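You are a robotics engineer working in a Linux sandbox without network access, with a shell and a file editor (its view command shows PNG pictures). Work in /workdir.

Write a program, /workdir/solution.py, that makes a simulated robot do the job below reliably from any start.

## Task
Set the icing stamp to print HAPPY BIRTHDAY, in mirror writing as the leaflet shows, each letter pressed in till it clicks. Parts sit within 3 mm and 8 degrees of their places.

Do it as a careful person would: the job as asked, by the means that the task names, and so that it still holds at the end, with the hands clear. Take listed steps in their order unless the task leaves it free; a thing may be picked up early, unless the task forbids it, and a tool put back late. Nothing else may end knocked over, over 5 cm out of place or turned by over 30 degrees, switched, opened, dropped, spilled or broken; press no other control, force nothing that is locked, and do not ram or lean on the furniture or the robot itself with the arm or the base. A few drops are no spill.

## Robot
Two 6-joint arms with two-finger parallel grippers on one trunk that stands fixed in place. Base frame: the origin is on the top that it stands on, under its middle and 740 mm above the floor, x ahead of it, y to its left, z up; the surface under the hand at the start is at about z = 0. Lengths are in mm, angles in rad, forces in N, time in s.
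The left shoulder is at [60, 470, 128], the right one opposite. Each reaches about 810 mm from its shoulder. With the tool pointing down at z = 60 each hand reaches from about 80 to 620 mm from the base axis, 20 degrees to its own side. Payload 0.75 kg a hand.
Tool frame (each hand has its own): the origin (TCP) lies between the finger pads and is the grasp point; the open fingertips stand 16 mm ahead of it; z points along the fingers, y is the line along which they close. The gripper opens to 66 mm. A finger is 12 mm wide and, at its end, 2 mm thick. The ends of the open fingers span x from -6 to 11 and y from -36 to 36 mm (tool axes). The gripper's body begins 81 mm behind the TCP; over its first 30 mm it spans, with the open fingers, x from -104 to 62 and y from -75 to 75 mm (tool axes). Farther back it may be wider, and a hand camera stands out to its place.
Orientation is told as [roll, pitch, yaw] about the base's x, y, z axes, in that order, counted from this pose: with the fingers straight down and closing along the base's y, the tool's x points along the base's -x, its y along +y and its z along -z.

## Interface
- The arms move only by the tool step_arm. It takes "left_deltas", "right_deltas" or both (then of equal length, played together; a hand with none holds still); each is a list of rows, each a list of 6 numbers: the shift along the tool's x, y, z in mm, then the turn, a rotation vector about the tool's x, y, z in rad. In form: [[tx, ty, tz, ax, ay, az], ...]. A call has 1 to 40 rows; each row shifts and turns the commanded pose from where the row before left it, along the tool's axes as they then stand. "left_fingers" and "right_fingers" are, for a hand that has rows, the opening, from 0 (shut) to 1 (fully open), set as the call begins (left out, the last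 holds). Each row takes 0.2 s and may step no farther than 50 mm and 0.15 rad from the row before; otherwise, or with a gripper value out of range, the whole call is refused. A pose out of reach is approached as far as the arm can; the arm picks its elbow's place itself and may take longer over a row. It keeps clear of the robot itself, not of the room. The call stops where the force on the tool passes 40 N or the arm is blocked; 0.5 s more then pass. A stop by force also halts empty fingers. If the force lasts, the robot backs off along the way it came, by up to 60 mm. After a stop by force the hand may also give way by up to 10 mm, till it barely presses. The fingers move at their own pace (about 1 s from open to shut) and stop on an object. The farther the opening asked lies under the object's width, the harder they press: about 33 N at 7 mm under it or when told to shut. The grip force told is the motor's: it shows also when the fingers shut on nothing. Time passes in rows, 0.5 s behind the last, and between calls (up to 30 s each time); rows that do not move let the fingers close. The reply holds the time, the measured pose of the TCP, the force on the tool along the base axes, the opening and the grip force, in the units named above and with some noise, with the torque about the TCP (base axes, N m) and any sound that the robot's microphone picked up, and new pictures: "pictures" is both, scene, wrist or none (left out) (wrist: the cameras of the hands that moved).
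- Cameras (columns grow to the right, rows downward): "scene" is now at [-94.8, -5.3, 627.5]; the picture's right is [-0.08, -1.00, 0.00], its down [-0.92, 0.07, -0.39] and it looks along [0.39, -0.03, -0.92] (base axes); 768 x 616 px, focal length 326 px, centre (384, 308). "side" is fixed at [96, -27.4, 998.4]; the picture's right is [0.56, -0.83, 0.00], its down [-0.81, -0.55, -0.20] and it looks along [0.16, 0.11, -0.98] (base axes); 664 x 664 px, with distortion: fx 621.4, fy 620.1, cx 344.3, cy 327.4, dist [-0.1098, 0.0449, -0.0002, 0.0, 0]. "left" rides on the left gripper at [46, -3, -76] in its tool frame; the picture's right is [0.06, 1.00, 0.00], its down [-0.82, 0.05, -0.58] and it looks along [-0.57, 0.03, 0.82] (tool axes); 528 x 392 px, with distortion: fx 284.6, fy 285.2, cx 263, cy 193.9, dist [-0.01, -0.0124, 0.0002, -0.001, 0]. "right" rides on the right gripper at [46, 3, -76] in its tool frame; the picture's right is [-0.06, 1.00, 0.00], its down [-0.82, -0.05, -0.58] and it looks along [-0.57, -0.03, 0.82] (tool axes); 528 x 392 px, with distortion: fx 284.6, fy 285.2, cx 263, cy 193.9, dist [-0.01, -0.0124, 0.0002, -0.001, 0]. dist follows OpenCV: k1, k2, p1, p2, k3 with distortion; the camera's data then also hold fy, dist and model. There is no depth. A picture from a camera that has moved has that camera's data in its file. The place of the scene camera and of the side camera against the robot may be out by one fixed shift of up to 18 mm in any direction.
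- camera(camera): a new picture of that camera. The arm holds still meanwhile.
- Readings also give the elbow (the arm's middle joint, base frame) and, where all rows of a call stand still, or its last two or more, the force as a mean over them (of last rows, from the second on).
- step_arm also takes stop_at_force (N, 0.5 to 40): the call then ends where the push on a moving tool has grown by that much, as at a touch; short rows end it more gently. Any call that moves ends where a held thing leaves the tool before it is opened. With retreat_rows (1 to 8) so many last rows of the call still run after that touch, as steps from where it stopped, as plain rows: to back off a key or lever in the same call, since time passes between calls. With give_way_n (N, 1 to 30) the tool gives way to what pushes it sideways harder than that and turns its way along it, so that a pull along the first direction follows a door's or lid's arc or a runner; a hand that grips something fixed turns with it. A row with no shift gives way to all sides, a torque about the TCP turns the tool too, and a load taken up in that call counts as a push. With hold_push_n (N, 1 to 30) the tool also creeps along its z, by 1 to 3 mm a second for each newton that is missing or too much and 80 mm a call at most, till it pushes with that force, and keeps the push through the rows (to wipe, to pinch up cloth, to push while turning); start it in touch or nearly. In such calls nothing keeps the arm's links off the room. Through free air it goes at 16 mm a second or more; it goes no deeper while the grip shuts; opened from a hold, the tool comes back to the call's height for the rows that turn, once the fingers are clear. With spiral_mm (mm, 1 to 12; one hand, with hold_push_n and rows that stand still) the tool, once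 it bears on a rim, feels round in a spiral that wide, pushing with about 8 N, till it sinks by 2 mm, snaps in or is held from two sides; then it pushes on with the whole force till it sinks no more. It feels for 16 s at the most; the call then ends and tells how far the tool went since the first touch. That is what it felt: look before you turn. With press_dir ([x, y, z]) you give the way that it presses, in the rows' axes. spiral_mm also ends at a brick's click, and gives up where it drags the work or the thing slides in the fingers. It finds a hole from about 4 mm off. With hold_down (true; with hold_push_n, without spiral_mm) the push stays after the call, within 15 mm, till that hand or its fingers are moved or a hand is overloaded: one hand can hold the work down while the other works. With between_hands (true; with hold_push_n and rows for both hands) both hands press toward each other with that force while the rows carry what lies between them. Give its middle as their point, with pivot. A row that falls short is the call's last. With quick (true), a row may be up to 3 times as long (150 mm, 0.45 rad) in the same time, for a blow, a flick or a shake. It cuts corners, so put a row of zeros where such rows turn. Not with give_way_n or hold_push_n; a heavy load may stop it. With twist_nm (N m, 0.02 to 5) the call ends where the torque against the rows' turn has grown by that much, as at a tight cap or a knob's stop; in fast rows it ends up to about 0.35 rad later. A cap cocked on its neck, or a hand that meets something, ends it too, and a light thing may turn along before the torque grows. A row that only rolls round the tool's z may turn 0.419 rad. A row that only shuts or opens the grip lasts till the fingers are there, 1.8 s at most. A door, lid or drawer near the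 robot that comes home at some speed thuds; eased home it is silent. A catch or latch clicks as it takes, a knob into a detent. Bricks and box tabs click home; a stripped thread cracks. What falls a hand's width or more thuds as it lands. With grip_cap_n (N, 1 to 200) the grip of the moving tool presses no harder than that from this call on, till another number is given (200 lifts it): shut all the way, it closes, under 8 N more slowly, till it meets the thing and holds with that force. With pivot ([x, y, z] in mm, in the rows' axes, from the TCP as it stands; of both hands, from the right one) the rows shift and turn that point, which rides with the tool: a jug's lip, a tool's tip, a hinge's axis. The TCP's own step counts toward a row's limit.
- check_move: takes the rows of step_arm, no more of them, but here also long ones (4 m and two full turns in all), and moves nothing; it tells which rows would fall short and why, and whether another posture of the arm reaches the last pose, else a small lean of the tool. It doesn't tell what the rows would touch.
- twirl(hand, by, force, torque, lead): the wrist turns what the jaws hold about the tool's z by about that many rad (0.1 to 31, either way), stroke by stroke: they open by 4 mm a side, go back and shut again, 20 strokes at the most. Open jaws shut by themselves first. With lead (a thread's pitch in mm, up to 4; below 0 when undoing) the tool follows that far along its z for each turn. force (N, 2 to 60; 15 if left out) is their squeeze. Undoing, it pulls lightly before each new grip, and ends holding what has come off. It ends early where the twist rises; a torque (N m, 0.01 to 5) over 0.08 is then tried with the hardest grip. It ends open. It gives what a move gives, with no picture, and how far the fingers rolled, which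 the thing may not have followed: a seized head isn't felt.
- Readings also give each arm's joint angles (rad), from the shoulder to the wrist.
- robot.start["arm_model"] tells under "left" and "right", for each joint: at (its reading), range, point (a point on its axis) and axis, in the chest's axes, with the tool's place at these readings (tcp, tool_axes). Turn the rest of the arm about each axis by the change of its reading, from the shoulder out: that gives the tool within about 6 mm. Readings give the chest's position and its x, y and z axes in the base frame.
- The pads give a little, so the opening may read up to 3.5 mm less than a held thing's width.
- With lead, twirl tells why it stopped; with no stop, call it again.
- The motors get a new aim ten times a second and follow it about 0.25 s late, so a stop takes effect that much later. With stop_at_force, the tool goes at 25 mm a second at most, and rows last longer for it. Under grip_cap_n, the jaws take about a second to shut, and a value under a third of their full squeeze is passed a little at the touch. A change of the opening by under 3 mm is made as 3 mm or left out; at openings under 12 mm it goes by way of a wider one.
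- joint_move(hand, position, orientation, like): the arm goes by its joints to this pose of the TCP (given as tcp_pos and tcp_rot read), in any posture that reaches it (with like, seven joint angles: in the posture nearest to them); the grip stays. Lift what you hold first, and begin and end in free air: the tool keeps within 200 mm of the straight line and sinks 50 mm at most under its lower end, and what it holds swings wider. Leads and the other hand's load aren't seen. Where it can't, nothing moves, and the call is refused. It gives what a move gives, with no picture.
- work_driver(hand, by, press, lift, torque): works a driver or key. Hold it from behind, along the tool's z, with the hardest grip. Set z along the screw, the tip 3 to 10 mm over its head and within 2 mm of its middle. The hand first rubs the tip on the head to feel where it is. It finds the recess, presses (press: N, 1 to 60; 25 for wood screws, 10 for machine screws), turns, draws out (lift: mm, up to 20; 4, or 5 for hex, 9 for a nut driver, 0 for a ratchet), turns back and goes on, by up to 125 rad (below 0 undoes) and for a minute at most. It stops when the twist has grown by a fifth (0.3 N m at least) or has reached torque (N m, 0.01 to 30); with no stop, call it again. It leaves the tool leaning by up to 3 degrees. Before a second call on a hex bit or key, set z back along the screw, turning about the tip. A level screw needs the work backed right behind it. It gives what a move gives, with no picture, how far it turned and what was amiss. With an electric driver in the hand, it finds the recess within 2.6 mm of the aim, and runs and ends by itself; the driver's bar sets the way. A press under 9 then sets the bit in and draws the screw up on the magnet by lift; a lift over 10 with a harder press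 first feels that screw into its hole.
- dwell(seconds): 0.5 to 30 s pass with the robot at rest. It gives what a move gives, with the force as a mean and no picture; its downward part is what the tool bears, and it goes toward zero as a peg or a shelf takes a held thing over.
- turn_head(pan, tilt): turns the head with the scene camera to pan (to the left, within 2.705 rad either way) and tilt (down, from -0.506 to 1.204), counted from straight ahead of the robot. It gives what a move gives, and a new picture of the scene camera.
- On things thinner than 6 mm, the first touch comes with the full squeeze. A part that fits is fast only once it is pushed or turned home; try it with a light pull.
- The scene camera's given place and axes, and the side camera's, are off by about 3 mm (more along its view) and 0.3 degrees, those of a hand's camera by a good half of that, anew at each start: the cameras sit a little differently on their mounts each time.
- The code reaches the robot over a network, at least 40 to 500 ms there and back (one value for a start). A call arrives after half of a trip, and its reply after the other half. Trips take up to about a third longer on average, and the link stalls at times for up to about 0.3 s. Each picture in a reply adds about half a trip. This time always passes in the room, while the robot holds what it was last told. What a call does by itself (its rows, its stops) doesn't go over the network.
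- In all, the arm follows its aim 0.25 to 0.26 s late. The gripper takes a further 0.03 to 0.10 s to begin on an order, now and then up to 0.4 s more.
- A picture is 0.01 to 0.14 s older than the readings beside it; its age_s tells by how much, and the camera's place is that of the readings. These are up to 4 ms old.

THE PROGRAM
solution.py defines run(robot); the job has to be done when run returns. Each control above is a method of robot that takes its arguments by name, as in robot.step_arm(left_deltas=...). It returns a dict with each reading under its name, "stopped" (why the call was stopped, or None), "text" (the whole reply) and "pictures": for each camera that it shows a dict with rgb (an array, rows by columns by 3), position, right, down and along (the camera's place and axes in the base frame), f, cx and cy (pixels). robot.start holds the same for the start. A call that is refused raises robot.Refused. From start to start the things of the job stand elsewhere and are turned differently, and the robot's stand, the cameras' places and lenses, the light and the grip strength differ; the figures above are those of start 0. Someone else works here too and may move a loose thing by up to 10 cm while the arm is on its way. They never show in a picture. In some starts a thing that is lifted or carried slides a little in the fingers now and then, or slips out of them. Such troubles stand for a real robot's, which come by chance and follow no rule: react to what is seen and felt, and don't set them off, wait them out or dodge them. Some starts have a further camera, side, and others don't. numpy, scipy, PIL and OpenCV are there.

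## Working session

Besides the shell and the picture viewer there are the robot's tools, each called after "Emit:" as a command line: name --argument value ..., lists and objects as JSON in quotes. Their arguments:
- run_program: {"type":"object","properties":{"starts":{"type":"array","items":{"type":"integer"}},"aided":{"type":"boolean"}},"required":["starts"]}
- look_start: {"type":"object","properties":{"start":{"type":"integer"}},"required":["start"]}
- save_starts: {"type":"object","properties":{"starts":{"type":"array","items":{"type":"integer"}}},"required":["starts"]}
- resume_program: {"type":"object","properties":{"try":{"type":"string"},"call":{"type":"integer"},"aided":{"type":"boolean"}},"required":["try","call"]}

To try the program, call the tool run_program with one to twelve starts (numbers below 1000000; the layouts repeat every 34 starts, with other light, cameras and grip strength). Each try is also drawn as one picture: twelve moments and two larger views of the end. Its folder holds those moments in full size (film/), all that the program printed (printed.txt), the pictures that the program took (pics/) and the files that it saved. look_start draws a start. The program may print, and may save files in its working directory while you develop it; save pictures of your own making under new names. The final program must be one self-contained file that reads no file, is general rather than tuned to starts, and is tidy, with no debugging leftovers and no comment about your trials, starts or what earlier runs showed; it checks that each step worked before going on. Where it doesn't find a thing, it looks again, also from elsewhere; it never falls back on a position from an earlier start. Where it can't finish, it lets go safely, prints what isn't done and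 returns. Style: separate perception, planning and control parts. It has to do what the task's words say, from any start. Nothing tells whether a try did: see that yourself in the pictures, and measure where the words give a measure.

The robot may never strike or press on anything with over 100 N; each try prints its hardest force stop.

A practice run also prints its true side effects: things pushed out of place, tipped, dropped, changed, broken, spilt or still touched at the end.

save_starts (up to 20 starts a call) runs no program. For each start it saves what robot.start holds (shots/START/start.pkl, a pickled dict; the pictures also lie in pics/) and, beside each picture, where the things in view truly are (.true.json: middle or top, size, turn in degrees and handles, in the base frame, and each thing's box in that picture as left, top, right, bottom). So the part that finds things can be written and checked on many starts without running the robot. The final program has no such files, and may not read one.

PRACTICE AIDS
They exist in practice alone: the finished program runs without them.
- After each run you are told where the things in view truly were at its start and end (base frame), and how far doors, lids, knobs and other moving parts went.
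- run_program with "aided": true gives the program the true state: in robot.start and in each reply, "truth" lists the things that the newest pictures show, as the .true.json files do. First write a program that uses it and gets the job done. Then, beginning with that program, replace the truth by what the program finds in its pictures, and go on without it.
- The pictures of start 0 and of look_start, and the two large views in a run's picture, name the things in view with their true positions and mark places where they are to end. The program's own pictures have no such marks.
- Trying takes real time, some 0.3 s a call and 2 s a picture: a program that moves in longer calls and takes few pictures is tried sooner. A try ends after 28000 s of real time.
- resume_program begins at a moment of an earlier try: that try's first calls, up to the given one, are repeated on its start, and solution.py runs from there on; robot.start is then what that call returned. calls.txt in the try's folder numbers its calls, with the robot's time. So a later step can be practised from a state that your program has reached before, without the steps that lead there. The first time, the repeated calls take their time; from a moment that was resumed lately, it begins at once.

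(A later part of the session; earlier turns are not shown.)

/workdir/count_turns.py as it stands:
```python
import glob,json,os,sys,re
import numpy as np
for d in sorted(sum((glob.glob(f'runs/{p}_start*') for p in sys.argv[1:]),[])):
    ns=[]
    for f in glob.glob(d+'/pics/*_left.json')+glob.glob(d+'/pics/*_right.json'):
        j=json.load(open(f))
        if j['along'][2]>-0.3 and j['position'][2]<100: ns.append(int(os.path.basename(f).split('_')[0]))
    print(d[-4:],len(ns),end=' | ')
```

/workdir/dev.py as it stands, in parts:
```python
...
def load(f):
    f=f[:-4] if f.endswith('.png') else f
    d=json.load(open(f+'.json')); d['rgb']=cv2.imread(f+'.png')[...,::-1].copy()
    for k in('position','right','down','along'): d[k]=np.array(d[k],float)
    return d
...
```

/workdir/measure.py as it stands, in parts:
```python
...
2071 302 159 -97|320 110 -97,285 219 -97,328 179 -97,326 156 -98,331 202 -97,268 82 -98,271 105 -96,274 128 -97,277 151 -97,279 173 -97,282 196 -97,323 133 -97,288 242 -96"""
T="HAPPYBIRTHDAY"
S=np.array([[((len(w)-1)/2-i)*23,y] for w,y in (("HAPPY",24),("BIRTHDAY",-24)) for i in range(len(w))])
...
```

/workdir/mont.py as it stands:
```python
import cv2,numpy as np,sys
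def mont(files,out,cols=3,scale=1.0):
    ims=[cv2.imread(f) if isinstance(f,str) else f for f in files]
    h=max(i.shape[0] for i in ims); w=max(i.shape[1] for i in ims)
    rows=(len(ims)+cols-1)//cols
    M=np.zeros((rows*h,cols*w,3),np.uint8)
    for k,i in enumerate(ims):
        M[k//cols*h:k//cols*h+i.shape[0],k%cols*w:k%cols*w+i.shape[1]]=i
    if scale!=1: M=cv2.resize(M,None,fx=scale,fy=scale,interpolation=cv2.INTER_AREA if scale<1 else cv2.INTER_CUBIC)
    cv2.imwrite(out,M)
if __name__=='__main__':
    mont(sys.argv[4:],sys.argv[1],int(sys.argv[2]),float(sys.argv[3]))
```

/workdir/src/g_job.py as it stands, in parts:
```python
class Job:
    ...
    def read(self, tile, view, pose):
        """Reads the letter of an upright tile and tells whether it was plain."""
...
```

Emit:
run_program --starts '[1027,3060,3062,3063,3065,3066,3068,3069,3071,3072,3074,3075]'

```text
start 1027: the program ran to its end; ended at 1533 s after 999 calls; force stops 0; side effects: none; picture: runs/035_start1027/film.png
truly, at the start (base frame, mm): icing stamp middle [250.0, 120.0, 17.0], turned 176.0 degrees; h-letter tile middle [389.0, 162.0, 8.0], turned -4.0 degrees; a-letter tile middle [564.0, 387.0, 8.0], turned 94.0 degrees; p-letter tile middle [303.0, -126.0, 8.0], turned 111.0 degrees; p-letter tile middle [299.0, 246.0, 8.0], turned -112.0 degrees; y-letter tile middle [275.0, -75.0, 8.0], turned -43.0 degrees; b-letter tile middle [151.0, 28.0, 8.0], turned 99.0 degrees; i-letter tile middle [235.0, 242.0, 8.0], turned 63.0 degrees; r-letter tile middle [415.0, 271.0, 8.0], turned -97.0 degrees; t-letter tile middle [388.0, 343.0, 8.0], turned -104.0 degrees; h-letter tile middle [450.0, 82.0, 8.0], turned -163.0 degrees; d-letter tile middle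 [320.0, 434.0, 8.0], turned 75.0 degrees; a-letter tile middle [381.0, 31.0, 8.0], turned -130.0 degrees; y-letter tile middle [344.0, 202.0, 8.0], turned -157.0 degrees; v-letter tile middle [277.0, 0.0, 11.0], turned 93.0 degrees; l-letter tile middle [404.0, -54.0, 11.0], turned -97.0 degrees
truly, at the end (base frame, mm): icing stamp middle [249.0, 124.0, 17.0], turned 175.0 degrees; h-letter tile middle [201.0, 104.0, 37.0], turned 175.0 degrees; a-letter tile middle [308.0, 143.0, 37.0], turned 175.0 degrees; p-letter tile middle [269.0, 98.0, 37.0], turned 175.0 degrees; p-letter tile middle [246.0, 100.0, 37.0], turned 175.0 degrees; y-letter tile middle [331.0, 141.0, 37.0], turned 174.0 degrees; b-letter tile middle [170.0, 155.0, 37.0], turned 174.0 degrees; i-letter tile middle [193.0, 153.0, 37.0], turned 174.0 degrees; r-letter tile middle [216.0, 151.0, 37.0], turned 174.0 degrees; t-letter tile middle [239.0, 149.0, 37.0], turned 175.0 degrees; h-letter tile middle [262.0, 147.0, 37.0], turned 175.0 degrees; d-letter tile middle [285.0, 145.0, 37.0], turned 175.0 degrees; a-letter tile middle [224.0, 102.0, 37.0], turned 174.0 degrees; y-letter tile middle [292.0, 96.0, 37.0], turned 174.0 degrees; roller handle middle [385.0, -460.0, 103.0], turned -90.0 degrees; e-letter tile middle [338.0, 354.0, 11.0], turned 85.0 degrees
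Setback: a tile is not where it was.
Setback: no tile is to be made out at [342. 203.].
Setback: the fingers have not closed on the tile alone.
Done: every letter of HAPPY BIRTHDAY has clicked into its socket.

start 3060: the program ran to its end; ended at 1500 s after 964 calls; force stops 0; side effects: none; picture: runs/035_start3060/film.png
truly, at the start (base frame, mm): icing stamp middle [315.0, 150.0, 17.0], turned -90.0 degrees; h-letter tile middle [422.0, 138.0, 8.0], turned -113.0 degrees; a-letter tile middle [238.0, 196.0, 8.0], turned -21.0 degrees; p-letter tile middle [227.0, 133.0, 8.0], turned -55.0 degrees; p-letter tile middle [140.0, 167.0, 8.0], turned 77.0 degrees; y-letter tile middle [401.0, -169.0, 8.0], turned -96.0 degrees; b-letter tile middle [235.0, -96.0, 8.0], turned -127.0 degrees; i-letter tile middle [107.0, -17.0, 8.0], turned 27.0 degrees; r-letter tile middle [277.0, 312.0, 8.0], turned 118.0 degrees; t-letter tile middle [151.0, 88.0, 8.0], turned -27.0 degrees; h-letter tile middle [301.0, -135.0, 8.0], turned -53.0 degrees; d-letter tile middle [410.0, 313.0, 8.0], turned -9.0 degrees; a-letter tile middle [447.0, 240.0, 8.0], turned 75.0 degrees; y-letter tile middle [441.0, -31.0, 8.0], turned 18.0 degrees; roller handle middle [335.0, -460.0, 103.0], turned -90.0 degrees; leaflet middle [589.0, -460.0, 133.0], turned -90.0 degrees
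truly, at the end (base frame, mm): icing stamp middle [313.0, 155.0, 17.0], turned -90.0 degrees; h-letter tile middle [337.0, 109.0, 37.0], turned -90.0 degrees; a-letter tile middle [337.0, 132.0, 37.0], turned -91.0 degrees; p-letter tile middle [337.0, 178.0, 37.0], turned -91.0 degrees; p-letter tile middle [337.0, 155.0, 37.0], turned -91.0 degrees; y-letter tile middle [290.0, 236.0, 37.0], turned -91.0 degrees; b-letter tile middle [288.0, 75.0, 37.0], turned -91.0 degrees; i-letter tile middle [289.0, 98.0, 37.0], turned -91.0 degrees; r-letter tile middle [289.0, 121.0, 37.0], turned -91.0 degrees; t-letter tile middle [289.0, 144.0, 37.0], turned -90.0 degrees; h-letter tile middle [289.0, 167.0, 37.0], turned -90.0 degrees; d-letter tile middle [289.0, 190.0, 37.0], turned -91.0 degrees; a-letter tile middle [290.0, 213.0, 37.0], turned -91.0 degrees; y-letter tile middle [337.0, 201.0, 37.0], turned -90.0 degrees; roller handle middle [335.0, -460.0, 103.0], turned -90.0 degrees; e-letter tile middle [288.0, 354.0, 11.0], turned 85.0 degrees
Setback: no tile is to be made out at [151.  91.].
Setback: no tile is to be made out at [224. -53.].
Done: every letter of HAPPY BIRTHDAY has clicked into its socket.

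start 3062: the program ran to its end; ended at 1448 s after 904 calls; force stops 0; side effects: none; picture: runs/035_start3062/film.png
truly, at the start (base frame, mm): icing stamp middle [326.0, 183.0, 17.0], turned -102.0 degrees; h-letter tile middle [168.0, 162.0, 8.0], turned -11.0 degrees; a-letter tile middle [134.0, 101.0, 8.0], turned 92.0 degrees; p-letter tile middle [378.0, 26.0, 8.0], turned -26.0 degrees; p-letter tile middle [411.0, 326.0, 8.0], turned -77.0 degrees; y-letter tile middle [256.0, -109.0, 8.0], turned 32.0 degrees; b-letter tile middle [395.0, -119.0, 8.0], turned 93.0 degrees; i-letter tile middle [185.0, -65.0, 8.0], turned 173.0 degrees; r-letter tile middle [227.0, 162.0, 8.0], turned -162.0 degrees; t-letter tile middle [534.0, 404.0, 8.0], turned 80.0 degrees; h-letter tile middle [453.0, 59.0, 8.0], turned -62.0 degrees; d-letter tile middle [447.0, 146.0, 8.0], turned -131.0 degrees; a-letter tile middle [203.0, 61.0, 8.0], turned 88.0 degrees; y-letter tile middle [287.0, -34.0, 8.0], turned -90.0 degrees; v-letter tile middle [227.0, 0.0, 11.0], turned 93.0 degrees; l-letter tile middle [354.0, -54.0, 11.0], turned -97.0 degrees
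truly, at the end (base frame, mm): icing stamp middle [323.0, 185.0, 17.0], turned -102.0 degrees; h-letter tile middle [338.0, 135.0, 37.0], turned -101.0 degrees; a-letter tile middle [312.0, 246.0, 37.0], turned -101.0 degrees; p-letter tile middle [352.0, 203.0, 37.0], turned -100.0 degrees; p-letter tile middle [347.0, 180.0, 37.0], turned -101.0 degrees; y-letter tile middle [316.0, 269.0, 37.0], turned -102.0 degrees; b-letter tile middle [284.0, 111.0, 37.0], turned -102.0 degrees; i-letter tile middle [288.0, 134.0, 37.0], turned -101.0 degrees; r-letter tile middle [293.0, 156.0, 37.0], turned -101.0 degrees; t-letter tile middle [298.0, 179.0, 37.0], turned -100.0 degrees; h-letter tile middle [302.0, 201.0, 37.0], turned -101.0 degrees; d-letter tile middle [307.0, 224.0, 37.0], turned -102.0 degrees; a-letter tile middle [342.0, 158.0, 37.0], turned -102.0 degrees; y-letter tile middle [356.0, 225.0, 37.0], turned -102.0 degrees; roller handle middle [335.0, -460.0, 103.0], turned -90.0 degrees; e-letter tile middle [288.0, 354.0, 11.0], turned 85.0 degrees
Setback: a tile is not where it was.
Setback: no tile is to be made out at [375.  24.].
Done: every letter of HAPPY BIRTHDAY has clicked into its socket.

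start 3063: the program ran to its end; ended at 1545 s after 913 calls; force stops 0; side effects: none; picture: runs/035_start3063/film.png
truly, at the start (base frame, mm): icing stamp middle [138.0, 209.0, 17.0], turned 28.0 degrees; h-letter tile middle [268.0, 330.0, 8.0], turned 113.0 degrees; a-letter tile middle [285.0, 271.0, 8.0], turned -174.0 degrees; p-letter tile middle [445.0, -27.0, 8.0], turned -8.0 degrees; p-letter tile middle [347.0, 39.0, 8.0], turned 54.0 degrees; y-letter tile middle [133.0, 64.0, 8.0], turned -82.0 degrees; b-letter tile middle [342.0, 163.0, 8.0], turned 20.0 degrees; i-letter tile middle [324.0, 110.0, 8.0], turned 8.0 degrees; r-letter tile middle [238.0, 39.0, 8.0], turned -65.0 degrees; t-letter tile middle [390.0, 210.0, 8.0], turned 100.0 degrees; h-letter tile middle [273.0, -60.0, 8.0], turned -151.0 degrees; d-letter tile middle [247.0, 501.0, 8.0], turned -120.0 degrees; a-letter tile middle [336.0, 307.0, 8.0], turned -153.0 degrees; y-letter tile middle [101.0, -20.0, 8.0], turned -21.0 degrees; leaflet middle [539.0, -410.0, 133.0], turned -90.0 degrees; roller handle middle [285.0, -410.0, 103.0], turned -90.0 degrees
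truly, at the end (base frame, mm): icing stamp middle [135.0, 212.0, 17.0], turned 29.0 degrees; h-letter tile middle [164.0, 255.0, 37.0], turned 28.0 degrees; a-letter tile middle [144.0, 244.0, 37.0], turned 28.0 degrees; p-letter tile middle [104.0, 222.0, 37.0], turned 29.0 degrees; p-letter tile middle [124.0, 233.0, 37.0], turned 29.0 degrees; y-letter tile middle [83.0, 211.0, 37.0], turned 28.0 degrees; b-letter tile middle [217.0, 230.0, 37.0], turned 28.0 degrees; i-letter tile middle [197.0, 219.0, 37.0], turned 28.0 degrees; r-letter tile middle [177.0, 208.0, 37.0], turned 28.0 degrees; t-letter tile middle [157.0, 197.0, 37.0], turned 28.0 degrees; h-letter tile middle [137.0, 186.0, 37.0], turned 29.0 degrees; d-letter tile middle [117.0, 175.0, 37.0], turned 29.0 degrees; a-letter tile middle [96.0, 164.0, 37.0], turned 29.0 degrees; y-letter tile middle [76.0, 153.0, 37.0], turned 29.0 degrees; roller handle middle [285.0, -410.0, 103.0], turned -90.0 degrees; e-letter tile middle [238.0, 404.0, 11.0], turned 85.0 degrees
Setback: no tile is to be made out at [ 6. 83.].
Done: every letter of HAPPY BIRTHDAY has clicked into its socket.

start 3065: the program ran to its end; ended at 1573 s after 1003 calls; force stops 0; side effects: none; picture: runs/035_start3065/film.png
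truly, at the start (base frame, mm): icing stamp middle [358.0, 166.0, 17.0], turned -97.0 degrees; h-letter tile middle [469.0, 190.0, 8.0], turned -92.0 degrees; a-letter tile middle [314.0, 410.0, 8.0], turned 176.0 degrees; p-letter tile middle [463.0, 115.0, 8.0], turned 12.0 degrees; p-letter tile middle [145.0, 114.0, 8.0], turned -54.0 degrees; y-letter tile middle [328.0, 300.0, 8.0], turned -147.0 degrees; b-letter tile middle [220.0, 69.0, 8.0], turned -114.0 degrees; i-letter tile middle [133.0, 0.0, 8.0], turned 106.0 degrees; r-letter tile middle [409.0, 357.0, 8.0], turned 170.0 degrees; t-letter tile middle [165.0, 333.0, 8.0], turned 104.0 degrees; h-letter tile middle [196.0, 139.0, 8.0], turned 68.0 degrees; d-letter tile middle [488.0, 431.0, 8.0], turned -49.0 degrees; a-letter tile middle [218.0, 253.0, 8.0], turned 119.0 degrees; y-letter tile middle [244.0, 165.0, 8.0], turned -107.0 degrees; v-letter tile middle [277.0, 0.0, 11.0], turned 93.0 degrees; l-letter tile middle [404.0, -54.0, 11.0], turned -97.0 degrees
truly, at the end (base frame, mm): icing stamp middle [312.0, 129.0, 17.0], turned -99.0 degrees; h-letter tile middle [329.0, 79.0, 37.0], turned -99.0 degrees; a-letter tile middle [297.0, 189.0, 37.0], turned -99.0 degrees; p-letter tile middle [336.0, 125.0, 37.0], turned -99.0 degrees; p-letter tile middle [339.0, 148.0, 37.0], turned -99.0 degrees; y-letter tile middle [301.0, 212.0, 37.0], turned -99.0 degrees; b-letter tile middle [276.0, 53.0, 37.0], turned -99.0 degrees; i-letter tile middle [279.0, 76.0, 37.0], turned -99.0 degrees; r-letter tile middle [283.0, 98.0, 37.0], turned -100.0 degrees; t-letter tile middle [287.0, 121.0, 37.0], turned -99.0 degrees; h-letter tile middle [290.0, 144.0, 37.0], turned -99.0 degrees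; d-letter tile middle [294.0, 166.0, 37.0], turned -99.0 degrees; a-letter tile middle [332.0, 102.0, 37.0], turned -98.0 degrees; y-letter tile middle [343.0, 170.0, 37.0], turned -99.0 degrees; roller handle middle [385.0, -460.0, 103.0], turned -90.0 degrees; e-letter tile middle [338.0, 354.0, 11.0], turned 85.0 degrees
Setback: the stamp has been moved.
Done: every letter of HAPPY BIRTHDAY has clicked into its socket.

start 3066: the program ran to its end; ended at 1394 s after 940 calls; force stops 0; side effects: none; picture: runs/035_start3066/film.png
truly, at the start (base frame, mm): icing stamp middle [314.0, 160.0, 17.0], turned -101.0 degrees; h-letter tile middle [191.0, 385.0, 8.0], turned -56.0 degrees; a-letter tile middle [444.0, 308.0, 8.0], turned 55.0 degrees; p-letter tile middle [409.0, -101.0, 8.0], turned 1.0 degrees; p-letter tile middle [434.0, 184.0, 8.0], turned -24.0 degrees; y-letter tile middle [456.0, 39.0, 8.0], turned -27.0 degrees; b-letter tile middle [595.0, -128.0, 8.0], turned 70.0 degrees; i-letter tile middle [213.0, 91.0, 8.0], turned 118.0 degrees; r-letter tile middle [237.0, 367.0, 8.0], turned 99.0 degrees; t-letter tile middle [191.0, 183.0, 8.0], turned -159.0 degrees; h-letter tile middle [357.0, -45.0, 8.0], turned -107.0 degrees; d-letter tile middle [399.0, 363.0, 8.0], turned -134.0 degrees; a-letter tile middle [383.0, 437.0, 8.0], turned 178.0 degrees; y-letter tile middle [460.0, 112.0, 8.0], turned 170.0 degrees; l-letter tile middle [404.0, -54.0, 11.0], turned -97.0 degrees; v-letter tile middle [277.0, 0.0, 11.0], turned 93.0 degrees
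truly, at the end (base frame, mm): icing stamp middle [313.0, 163.0, 17.0], turned -100.0 degrees; h-letter tile middle [291.0, 178.0, 37.0], turned -100.0 degrees; a-letter tile middle [299.0, 224.0, 37.0], turned -100.0 degrees; p-letter tile middle [340.0, 181.0, 37.0], turned -99.0 degrees; p-letter tile middle [336.0, 158.0, 37.0], turned -100.0 degrees; y-letter tile middle [304.0, 246.0, 37.0], turned -100.0 degrees; b-letter tile middle [274.0, 88.0, 37.0], turned -100.0 degrees; i-letter tile middle [279.0, 110.0, 37.0], turned -100.0 degrees; r-letter tile middle [283.0, 133.0, 37.0], turned -100.0 degrees; t-letter tile middle [287.0, 156.0, 37.0], turned -100.0 degrees; h-letter tile middle [328.0, 113.0, 37.0], turned -100.0 degrees; d-letter tile middle [295.0, 201.0, 37.0], turned -100.0 degrees; a-letter tile middle [332.0, 136.0, 37.0], turned -100.0 degrees; y-letter tile middle [345.0, 203.0, 37.0], turned -100.0 degrees; roller handle middle [385.0, -460.0, 103.0], turned -90.0 degrees; e-letter tile middle [338.0, 354.0, 11.0], turned 85.0 degrees
Setback: a tile is not where it was.
Setback: no tile is to be made out at [442. 312.].
Done: every letter of HAPPY BIRTHDAY has clicked into its socket.

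start 3068: the program ran to its end; ended at 1433 s after 971 calls; force stops 0; side effects: none; picture: runs/035_start3068/film.png
truly, at the start (base frame, mm): icing stamp middle [250.0, 181.0, 17.0], turned -96.0 degrees; h-letter tile middle [370.0, 2.0, 8.0], turned -109.0 degrees; a-letter tile middle [380.0, 147.0, 8.0], turned 140.0 degrees; p-letter tile middle [216.0, -154.0, 8.0], turned -96.0 degrees; p-letter tile middle [364.0, 462.0, 8.0], turned 130.0 degrees; y-letter tile middle [294.0, 29.0, 8.0], turned -86.0 degrees; b-letter tile middle [241.0, -7.0, 8.0], turned -120.0 degrees; i-letter tile middle [132.0, -17.0, 8.0], turned -158.0 degrees; r-letter tile middle [67.0, 180.0, 8.0], turned -111.0 degrees; t-letter tile middle [244.0, 481.0, 8.0], turned -130.0 degrees; h-letter tile middle [163.0, 82.0, 8.0], turned 158.0 degrees; d-letter tile middle [76.0, 233.0, 8.0], turned 141.0 degrees; a-letter tile middle [163.0, 159.0, 8.0], turned -52.0 degrees; y-letter tile middle [235.0, 48.0, 8.0], turned -155.0 degrees; leaflet middle [539.0, -460.0, 133.0], turned -90.0 degrees; roller handle middle [285.0, -460.0, 103.0], turned -90.0 degrees
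truly, at the end (base frame, mm): icing stamp middle [249.0, 183.0, 17.0], turned -95.0 degrees; h-letter tile middle [227.0, 196.0, 37.0], turned -96.0 degrees; a-letter tile middle [271.0, 157.0, 37.0], turned -95.0 degrees; p-letter tile middle [276.0, 203.0, 37.0], turned -94.0 degrees; p-letter tile middle [273.0, 180.0, 37.0], turned -95.0 degrees; y-letter tile middle [233.0, 265.0, 37.0], turned -95.0 degrees; b-letter tile middle [218.0, 105.0, 37.0], turned -94.0 degrees; i-letter tile middle [220.0, 128.0, 37.0], turned -95.0 degrees; r-letter tile middle [222.0, 151.0, 37.0], turned -95.0 degrees; t-letter tile middle [224.0, 173.0, 37.0], turned -96.0 degrees; h-letter tile middle [269.0, 135.0, 37.0], turned -95.0 degrees; d-letter tile middle [229.0, 219.0, 37.0], turned -95.0 degrees; a-letter tile middle [231.0, 242.0, 37.0], turned -96.0 degrees; y-letter tile middle [278.0, 226.0, 37.0], turned -94.0 degrees; roller handle middle [285.0, -460.0, 103.0], turned -90.0 degrees; fluted ring middle [342.0, -334.0, 10.0], turned -122.0 degrees
Done: every letter of HAPPY BIRTHDAY has clicked into its socket.

start 3069: the program ran to its end; ended at 1349 s after 920 calls; force stops 0; side effects: none; picture: runs/035_start3069/film.png
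truly, at the start (base frame, mm): icing stamp middle [271.0, 186.0, 17.0], turned 132.0 degrees; h-letter tile middle [494.0, 112.0, 8.0], turned -139.0 degrees; a-letter tile middle [305.0, 348.0, 8.0], turned -3.0 degrees; p-letter tile middle [572.0, -102.0, 8.0], turned -96.0 degrees; p-letter tile middle [470.0, 248.0, 8.0], turned 144.0 degrees; y-letter tile middle [253.0, 4.0, 8.0], turned -37.0 degrees; b-letter tile middle [480.0, -21.0, 8.0], turned 169.0 degrees; i-letter tile middle [542.0, -44.0, 8.0], turned -125.0 degrees; r-letter tile middle [446.0, 161.0, 8.0], turned 43.0 degrees; t-letter tile middle [215.0, 483.0, 8.0], turned 58.0 degrees; h-letter tile middle [357.0, 11.0, 8.0], turned 176.0 degrees; d-letter tile middle [250.0, 437.0, 8.0], turned -165.0 degrees; a-letter tile middle [517.0, 474.0, 8.0], turned -120.0 degrees; y-letter tile middle [415.0, 226.0, 8.0], turned -146.0 degrees; roller handle middle [385.0, -410.0, 103.0], turned -90.0 degrees; zigzag ring middle [356.0, -538.0, 5.0], turned 90.0 degrees
truly, at the end (base frame, mm): icing stamp middle [268.0, 188.0, 17.0], turned 132.0 degrees; h-letter tile middle [294.0, 195.0, 37.0], turned 131.0 degrees; a-letter tile middle [235.0, 189.0, 37.0], turned 132.0 degrees; p-letter tile middle [266.0, 154.0, 37.0], turned 132.0 degrees; p-letter tile middle [251.0, 172.0, 37.0], turned 132.0 degrees; y-letter tile middle [340.0, 143.0, 37.0], turned 132.0 degrees; b-letter tile middle [233.0, 264.0, 37.0], turned 132.0 degrees; i-letter tile middle [248.0, 246.0, 37.0], turned 132.0 degrees; r-letter tile middle [263.0, 229.0, 37.0], turned 131.0 degrees; t-letter tile middle [279.0, 212.0, 37.0], turned 132.0 degrees; h-letter tile middle [220.0, 206.0, 37.0], turned 132.0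 degrees; d-letter tile middle [309.0, 178.0, 37.0], turned 132.0 degrees; a-letter tile middle [325.0, 161.0, 37.0], turned 131.0 degrees; y-letter tile middle [281.0, 137.0, 37.0], turned 132.0 degrees; roller handle middle [385.0, -410.0, 103.0], turned -90.0 degrees; e-letter tile middle [338.0, 404.0, 11.0], turned 85.0 degrees
Done: every letter of HAPPY BIRTHDAY has clicked into its socket.

start 3071: the program ran to its end; ended at 1379 s after 931 calls; force stops 0; side effects: none; picture: runs/035_start3071/film.png
truly, at the start (base frame, mm): icing stamp middle [312.0, 183.0, 17.0], turned -89.0 degrees; h-letter tile middle [408.0, 334.0, 8.0], turned -52.0 degrees; a-letter tile middle [162.0, 20.0, 8.0], turned 89.0 degrees; p-letter tile middle [160.0, -38.0, 8.0], turned -49.0 degrees; p-letter tile middle [177.0, 198.0, 8.0], turned 10.0 degrees; y-letter tile middle [102.0, -5.0, 8.0], turned 77.0 degrees; b-letter tile middle [300.0, -1.0, 8.0], turned -136.0 degrees; i-letter tile middle [454.0, 155.0, 8.0], turned 4.0 degrees; r-letter tile middle [131.0, 247.0, 8.0], turned 51.0 degrees; t-letter tile middle [454.0, 306.0, 8.0], turned 139.0 degrees; h-letter tile middle [391.0, 41.0, 8.0], turned 153.0 degrees; d-letter tile middle [418.0, 468.0, 8.0], turned 98.0 degrees; a-letter tile middle [219.0, 135.0, 8.0], turned -112.0 degrees; y-letter tile middle [398.0, 226.0, 8.0], turned -128.0 degrees; roller handle middle [335.0, -460.0, 103.0], turned -90.0 degrees; leaflet middle [589.0, -460.0, 133.0], turned -90.0 degrees
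truly, at the end (base frame, mm): icing stamp middle [312.0, 185.0, 17.0], turned -90.0 degrees; h-letter tile middle [288.0, 196.0, 37.0], turned -91.0 degrees; a-letter tile middle [288.0, 242.0, 37.0], turned -90.0 degrees; p-letter tile middle [336.0, 208.0, 37.0], turned -90.0 degrees; p-letter tile middle [336.0, 185.0, 37.0], turned -90.0 degrees; y-letter tile middle [288.0, 265.0, 37.0], turned -90.0 degrees; b-letter tile middle [288.0, 104.0, 37.0], turned -90.0 degrees; i-letter tile middle [288.0, 127.0, 37.0], turned -90.0 degrees; r-letter tile middle [288.0, 150.0, 37.0], turned -90.0 degrees; t-letter tile middle [288.0, 173.0, 37.0], turned -90.0 degrees; h-letter tile middle [336.0, 139.0, 37.0], turned -90.0 degrees; d-letter tile middle [288.0, 219.0, 37.0], turned -90.0 degrees; a-letter tile middle [336.0, 162.0, 37.0], turned -91.0 degrees; y-letter tile middle [336.0, 231.0, 37.0], turned -90.0 degrees; roller handle middle [335.0, -460.0, 103.0], turned -90.0 degrees; e-letter tile middle [288.0, 354.0, 11.0], turned 85.0 degrees
Setback: no tile is to be made out at [452. 307.].
Done: every letter of HAPPY BIRTHDAY has clicked into its socket.

start 3072: the program ran to its end; ended at 1387 s after 901 calls; force stops 0; side effects: none; picture: runs/035_start3072/film.png
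truly, at the start (base frame, mm): icing stamp middle [164.0, 158.0, 17.0], turned -106.0 degrees; h-letter tile middle [256.0, 454.0, 8.0], turned 168.0 degrees; a-letter tile middle [333.0, 205.0, 8.0], turned -59.0 degrees; p-letter tile middle [446.0, -59.0, 8.0], turned -152.0 degrees; p-letter tile middle [280.0, 51.0, 8.0], turned -15.0 degrees; y-letter tile middle [383.0, -145.0, 8.0], turned -150.0 degrees; b-letter tile middle [437.0, 203.0, 8.0], turned -23.0 degrees; i-letter tile middle [135.0, -1.0, 8.0], turned -159.0 degrees; r-letter tile middle [360.0, 144.0, 8.0], turned 175.0 degrees; t-letter tile middle [415.0, 269.0, 8.0], turned -22.0 degrees; h-letter tile middle [468.0, 145.0, 8.0], turned 149.0 degrees; d-letter tile middle [381.0, 325.0, 8.0], turned -113.0 degrees; a-letter tile middle [374.0, 71.0, 8.0], turned -22.0 degrees; y-letter tile middle [214.0, -56.0, 8.0], turned 0.0 degrees; v-letter tile middle [277.0, 0.0, 11.0], turned 93.0 degrees; l-letter tile middle [404.0, -54.0, 11.0], turned -97.0 degrees
truly, at the end (base frame, mm): icing stamp middle [162.0, 158.0, 17.0], turned -106.0 degrees; h-letter tile middle [142.0, 176.0, 37.0], turned -105.0 degrees; a-letter tile middle [179.0, 130.0, 37.0], turned -106.0 degrees; p-letter tile middle [191.0, 174.0, 37.0], turned -106.0 degrees; p-letter tile middle [185.0, 152.0, 37.0], turned -106.0 degrees; y-letter tile middle [161.0, 242.0, 37.0], turned -106.0 degrees; b-letter tile middle [117.0, 88.0, 37.0], turned -106.0 degrees; i-letter tile middle [123.0, 110.0, 37.0], turned -106.0 degrees; r-letter tile middle [130.0, 132.0, 37.0], turned -105.0 degrees; t-letter tile middle [136.0, 154.0, 37.0], turned -106.0 degrees; h-letter tile middle [173.0, 108.0, 37.0], turned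 -106.0 degrees; d-letter tile middle [148.0, 198.0, 37.0], turned -106.0 degrees; a-letter tile middle [155.0, 220.0, 37.0], turned -106.0 degrees; y-letter tile middle [198.0, 196.0, 37.0], turned -106.0 degrees; roller handle middle [385.0, -460.0, 103.0], turned -90.0 degrees; e-letter tile middle [338.0, 354.0, 11.0], turned 85.0 degrees
Done: every letter of HAPPY BIRTHDAY has clicked into its socket.

start 3074: the program ran to its end; ended at 1423 s after 967 calls; force stops 0; side effects: none; picture: runs/035_start3074/film.png
truly, at the start (base frame, mm): icing stamp middle [238.0, 131.0, 17.0], turned 25.0 degrees; h-letter tile middle [229.0, 449.0, 8.0], turned 54.0 degrees; a-letter tile middle [425.0, 223.0, 8.0], turned 42.0 degrees; p-letter tile middle [414.0, 33.0, 8.0], turned -69.0 degrees; p-letter tile middle [117.0, 322.0, 8.0], turned -98.0 degrees; y-letter tile middle [185.0, -44.0, 8.0], turned -4.0 degrees; b-letter tile middle [388.0, -116.0, 8.0], turned 60.0 degrees; i-letter tile middle [321.0, 13.0, 8.0], turned 85.0 degrees; r-letter tile middle [378.0, 317.0, 8.0], turned 44.0 degrees; t-letter tile middle [295.0, 496.0, 8.0], turned -12.0 degrees; h-letter tile middle [92.0, 79.0, 8.0], turned -89.0 degrees; d-letter tile middle [384.0, 177.0, 8.0], turned -162.0 degrees; a-letter tile middle [377.0, 372.0, 8.0], turned -54.0 degrees; y-letter tile middle [413.0, 275.0, 8.0], turned 114.0 degrees; roller handle middle [335.0, -460.0, 103.0], turned -90.0 degrees; leaflet middle [589.0, -460.0, 133.0], turned -90.0 degrees
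truly, at the end (base frame, mm): icing stamp middle [237.0, 133.0, 17.0], turned 26.0 degrees; h-letter tile middle [237.0, 106.0, 37.0], turned 25.0 degrees; a-letter tile middle [247.0, 164.0, 37.0], turned 26.0 degrees; p-letter tile middle [226.0, 154.0, 37.0], turned 25.0 degrees; p-letter tile middle [206.0, 144.0, 37.0], turned 25.0 degrees; y-letter tile middle [185.0, 134.0, 37.0], turned 26.0 degrees; b-letter tile middle [320.0, 146.0, 37.0], turned 26.0 degrees; i-letter tile middle [299.0, 136.0, 37.0], turned 26.0 degrees; r-letter tile middle [278.0, 126.0, 37.0], turned 25.0 degrees; t-letter tile middle [257.0, 116.0, 37.0], turned 26.0 degrees; h-letter tile middle [268.0, 174.0, 37.0], turned 25.0 degrees; d-letter tile middle [216.0, 96.0, 37.0], turned 25.0 degrees; a-letter tile middle [195.0, 86.0, 37.0], turned 26.0 degrees; y-letter tile middle [175.0, 76.0, 37.0], turned 26.0 degrees; roller handle middle [335.0, -460.0, 103.0], turned -90.0 degrees; e-letter tile middle [288.0, 354.0, 11.0], turned 85.0 degrees
Setback: no tile is to be made out at [357. 179.].
Setback: the fingers have not closed on the tile alone.
Setback: no tile is to be made out at [110. 326.].
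Setback: no tile is to be made out at [343. 331.].
Done: every letter of HAPPY BIRTHDAY has clicked into its socket.

start 3075: the program ran to its end; ended at 1452 s after 894 calls; force stops 0; side effects: none; picture: runs/035_start3075/film.png
truly, at the start (base frame, mm): icing stamp middle [185.0, 280.0, 17.0], turned -19.0 degrees; h-letter tile middle [304.0, 90.0, 8.0], turned 177.0 degrees; a-letter tile middle [422.0, 449.0, 8.0], turned -57.0 degrees; p-letter tile middle [347.0, 220.0, 8.0], turned -11.0 degrees; p-letter tile middle [357.0, 107.0, 8.0], turned 102.0 degrees; y-letter tile middle [457.0, 123.0, 8.0], turned 4.0 degrees; b-letter tile middle [581.0, -143.0, 8.0], turned 83.0 degrees; i-letter tile middle [262.0, -40.0, 8.0], turned -74.0 degrees; r-letter tile middle [315.0, 46.0, 8.0], turned -84.0 degrees; t-letter tile middle [283.0, 387.0, 8.0], turned -77.0 degrees; h-letter tile middle [307.0, 154.0, 8.0], turned -167.0 degrees; d-letter tile middle [396.0, 349.0, 8.0], turned 82.0 degrees; a-letter tile middle [137.0, 33.0, 8.0], turned 171.0 degrees; y-letter tile middle [421.0, 24.0, 8.0], turned 167.0 degrees; roller handle middle [385.0, -460.0, 103.0], turned -90.0 degrees; zigzag ring middle [356.0, -588.0, 5.0], turned 90.0 degrees
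truly, at the end (base frame, mm): icing stamp middle [185.0, 287.0, 17.0], turned -17.0 degrees; h-letter tile middle [167.0, 267.0, 37.0], turned -18.0 degrees; a-letter tile middle [123.0, 281.0, 37.0], turned -18.0 degrees; p-letter tile middle [192.0, 310.0, 37.0], turned -18.0 degrees; p-letter tile middle [170.0, 317.0, 37.0], turned -18.0 degrees; y-letter tile middle [148.0, 324.0, 37.0], turned -18.0 degrees; b-letter tile middle [255.0, 240.0, 37.0], turned -18.0 degrees; i-letter tile middle [233.0, 247.0, 37.0], turned -17.0 degrees; r-letter tile middle [211.0, 254.0, 37.0], turned -18.0 degrees; t-letter tile middle [189.0, 261.0, 37.0], turned -18.0 degrees; h-letter tile middle [236.0, 296.0, 37.0], turned -17.0 degrees; d-letter tile middle [145.0, 274.0, 37.0], turned -17.0 degrees; a-letter tile middle [214.0, 303.0, 37.0], turned -17.0 degrees; y-letter tile middle [101.0, 288.0, 37.0], turned -18.0 degrees; roller handle middle [385.0, -460.0, 103.0], turned -90.0 degrees; e-letter tile middle [338.0, 354.0, 11.0], turned 85.0 degrees
Setback: the stamp is not where it was.
Done: every letter of HAPPY BIRTHDAY has clicked into its socket.
```

```bash
cd /workdir; python - <<'E'
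s=open('measure.py').read()
a=s.index('D="""'); b=s.index('T="HAPPY')
D='''D="""1027 249 124 175|201 104 175,308 143 175,269 98 175,246 100 175,331 141 174,170 155 174,193 153 174,216 151 174,239 149 175,262 147 175,285 145 175,224 102 174,292 96 174
3060 313 155 -90|337 109 -90,337 132 -91,337 178 -91,337 155 -91,290 236 -91,288 75 -91,289 98 -91,289 121 -91,289 144 -90,289 167 -90,289 190 -91,290 213 -91,337 201 -90
3062 323 185 -102|338 135 -101,312 246 -101,352 203 -100,347 180 -101,316 269 -102,284 111 -102,288 134 -101,293 156 -101,298 179 -100,302 201 -101,307 224 -102,342 158 -102,356 225 -102
3063 135 212 29|164 255 28,144 244 28,104 222 29,124 233 29,83 211 28,217 230 28,197 219 28,177 208 28,157 197 28,137 186 29,117 175 29,96 164 29,76 153 29
3065 312 129 -99|329 79 -99,297 189 -99,336 125 -99,339 148 -99,301 212 -99,276 53 -99,279 76 -99,283 98 -100,287 121 -99,290 144 -99,294 166 -99,332 102 -98,343 170 -99
3066 313 163 -100|291 178 -100,299 224 -100,340 181 -99,336 158 -100,304 246 -100,274 88 -100,279 110 -100,283 133 -100,287 156 -100,328 113 -100,295 201 -100,332 136 -100,345 203 -100
3068 249 183 -95|227 196 -96,271 157 -95,276 203 -94,273 180 -95,233 265 -95,218 105 -94,220 128 -95,222 151 -95,224 173 -96,269 135 -95,229 219 -95,231 242 -96,278 226 -94
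3069 268 188 132|294 195 131,235 189 132,266 154 132,251 172 132,340 143 132,233 264 132,248 246 132,263 229 131,279 212 132,220 206 132,309 178 132,325 161 131,281 137 132
3071 312 185 -90|288 196 -91,288 242 -90,336 208 -90,336 185 -90,288 265 -90,288 104 -90,288 127 -90,288 150 -90,288 173 -90,336 139 -90,288 219 -90,336 162 -91,336 231 -90
3072 162 158 -106|142 176 -105,179 130 -106,191 174 -106,185 152 -106,161 242 -106,117 88 -106,123 110 -106,130 132 -105,136 154 -106,173 108 -106,148 198 -106,155 220 -106,198 196 -106
3074 237 133 26|237 106 25,247 164 26,226 154 25,206 144 25,185 134 26,320 146 26,299 136 26,278 126 25,257 116 26,268 174 25,216 96 25,195 86 26,175 76 26
3075 185 287 -17|167 267 -18,123 281 -18,192 310 -18,170 317 -18,148 324 -18,255 240 -18,233 247 -17,211 254 -18,189 261 -18,236 296 -17,145 274 -17,214 303 -17,101 288 -18"""
'''
open('measure.py','w').write(s[:a]+D+s[b:])
E
python measure.py | tr '\n' ';'; echo; python count_turns.py 035; echo; python - <<'E'
import glob,os,cv2,json,numpy as np
from mont import mont
ims=[]
for s in (1027,3060,3074,3075):
    d=f'runs/035_start{s}'
    fs=sorted(glob.glob(d+'/pics/*.png'),key=lambda f:int(os.path.basename(f).split('_')[0]))
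    nums=[int(os.path.basename(f).split('_')[0]) for f in fs]
    sc=[k for k,f in enumerate(fs) if 'scene' in f and nums[k]>10][1:]
    for k in sc:
        if 'scene' in fs[k-1]: continue
        nx=[f for f in fs[k+1:] if 'scene' not in f][0]
        for f in (fs[k-1],nx):
            im=cv2.imread(f)[0:260,133:393].copy(); j=json.load(open(f[:-4]+'.json'))
            cv2.putText(im,f"{s} {os.path.basename(f)[:-4]}",(3,16),0,0.55,(0,120,255),2)
            cv2.putText(im,f"{np.round(j['position']).astype(int)}",(2,252),0,0.5,(0,255,255),2); ims.append(im)
mont(ims,'v/sb.png',8,0.68)
E
```

```text
1027 worst 0.9 mm 1 deg;3060 worst 1.1 mm 1 deg;3062 worst 1.2 mm 2 deg;3063 worst 1.0 mm 1 deg;3065 worst 0.9 mm 1 deg;3066 worst 1.4 mm 1 deg;3068 worst 1.4 mm 1 deg;3069 worst 1.3 mm 1 deg;3071 worst 0.5 mm 1 deg;3072 worst 1.0 mm 1 deg;3074 worst 1.0 mm 1 deg;3075 worst 0.6 mm 1 deg;
1027 14 | 3060 13 | 3062 13 | 3063 13 | 3065 14 | 3066 13 | 3068 13 | 3069 13 | 3071 13 | 3072 13 | 3074 14 | 3075 13 | 
```

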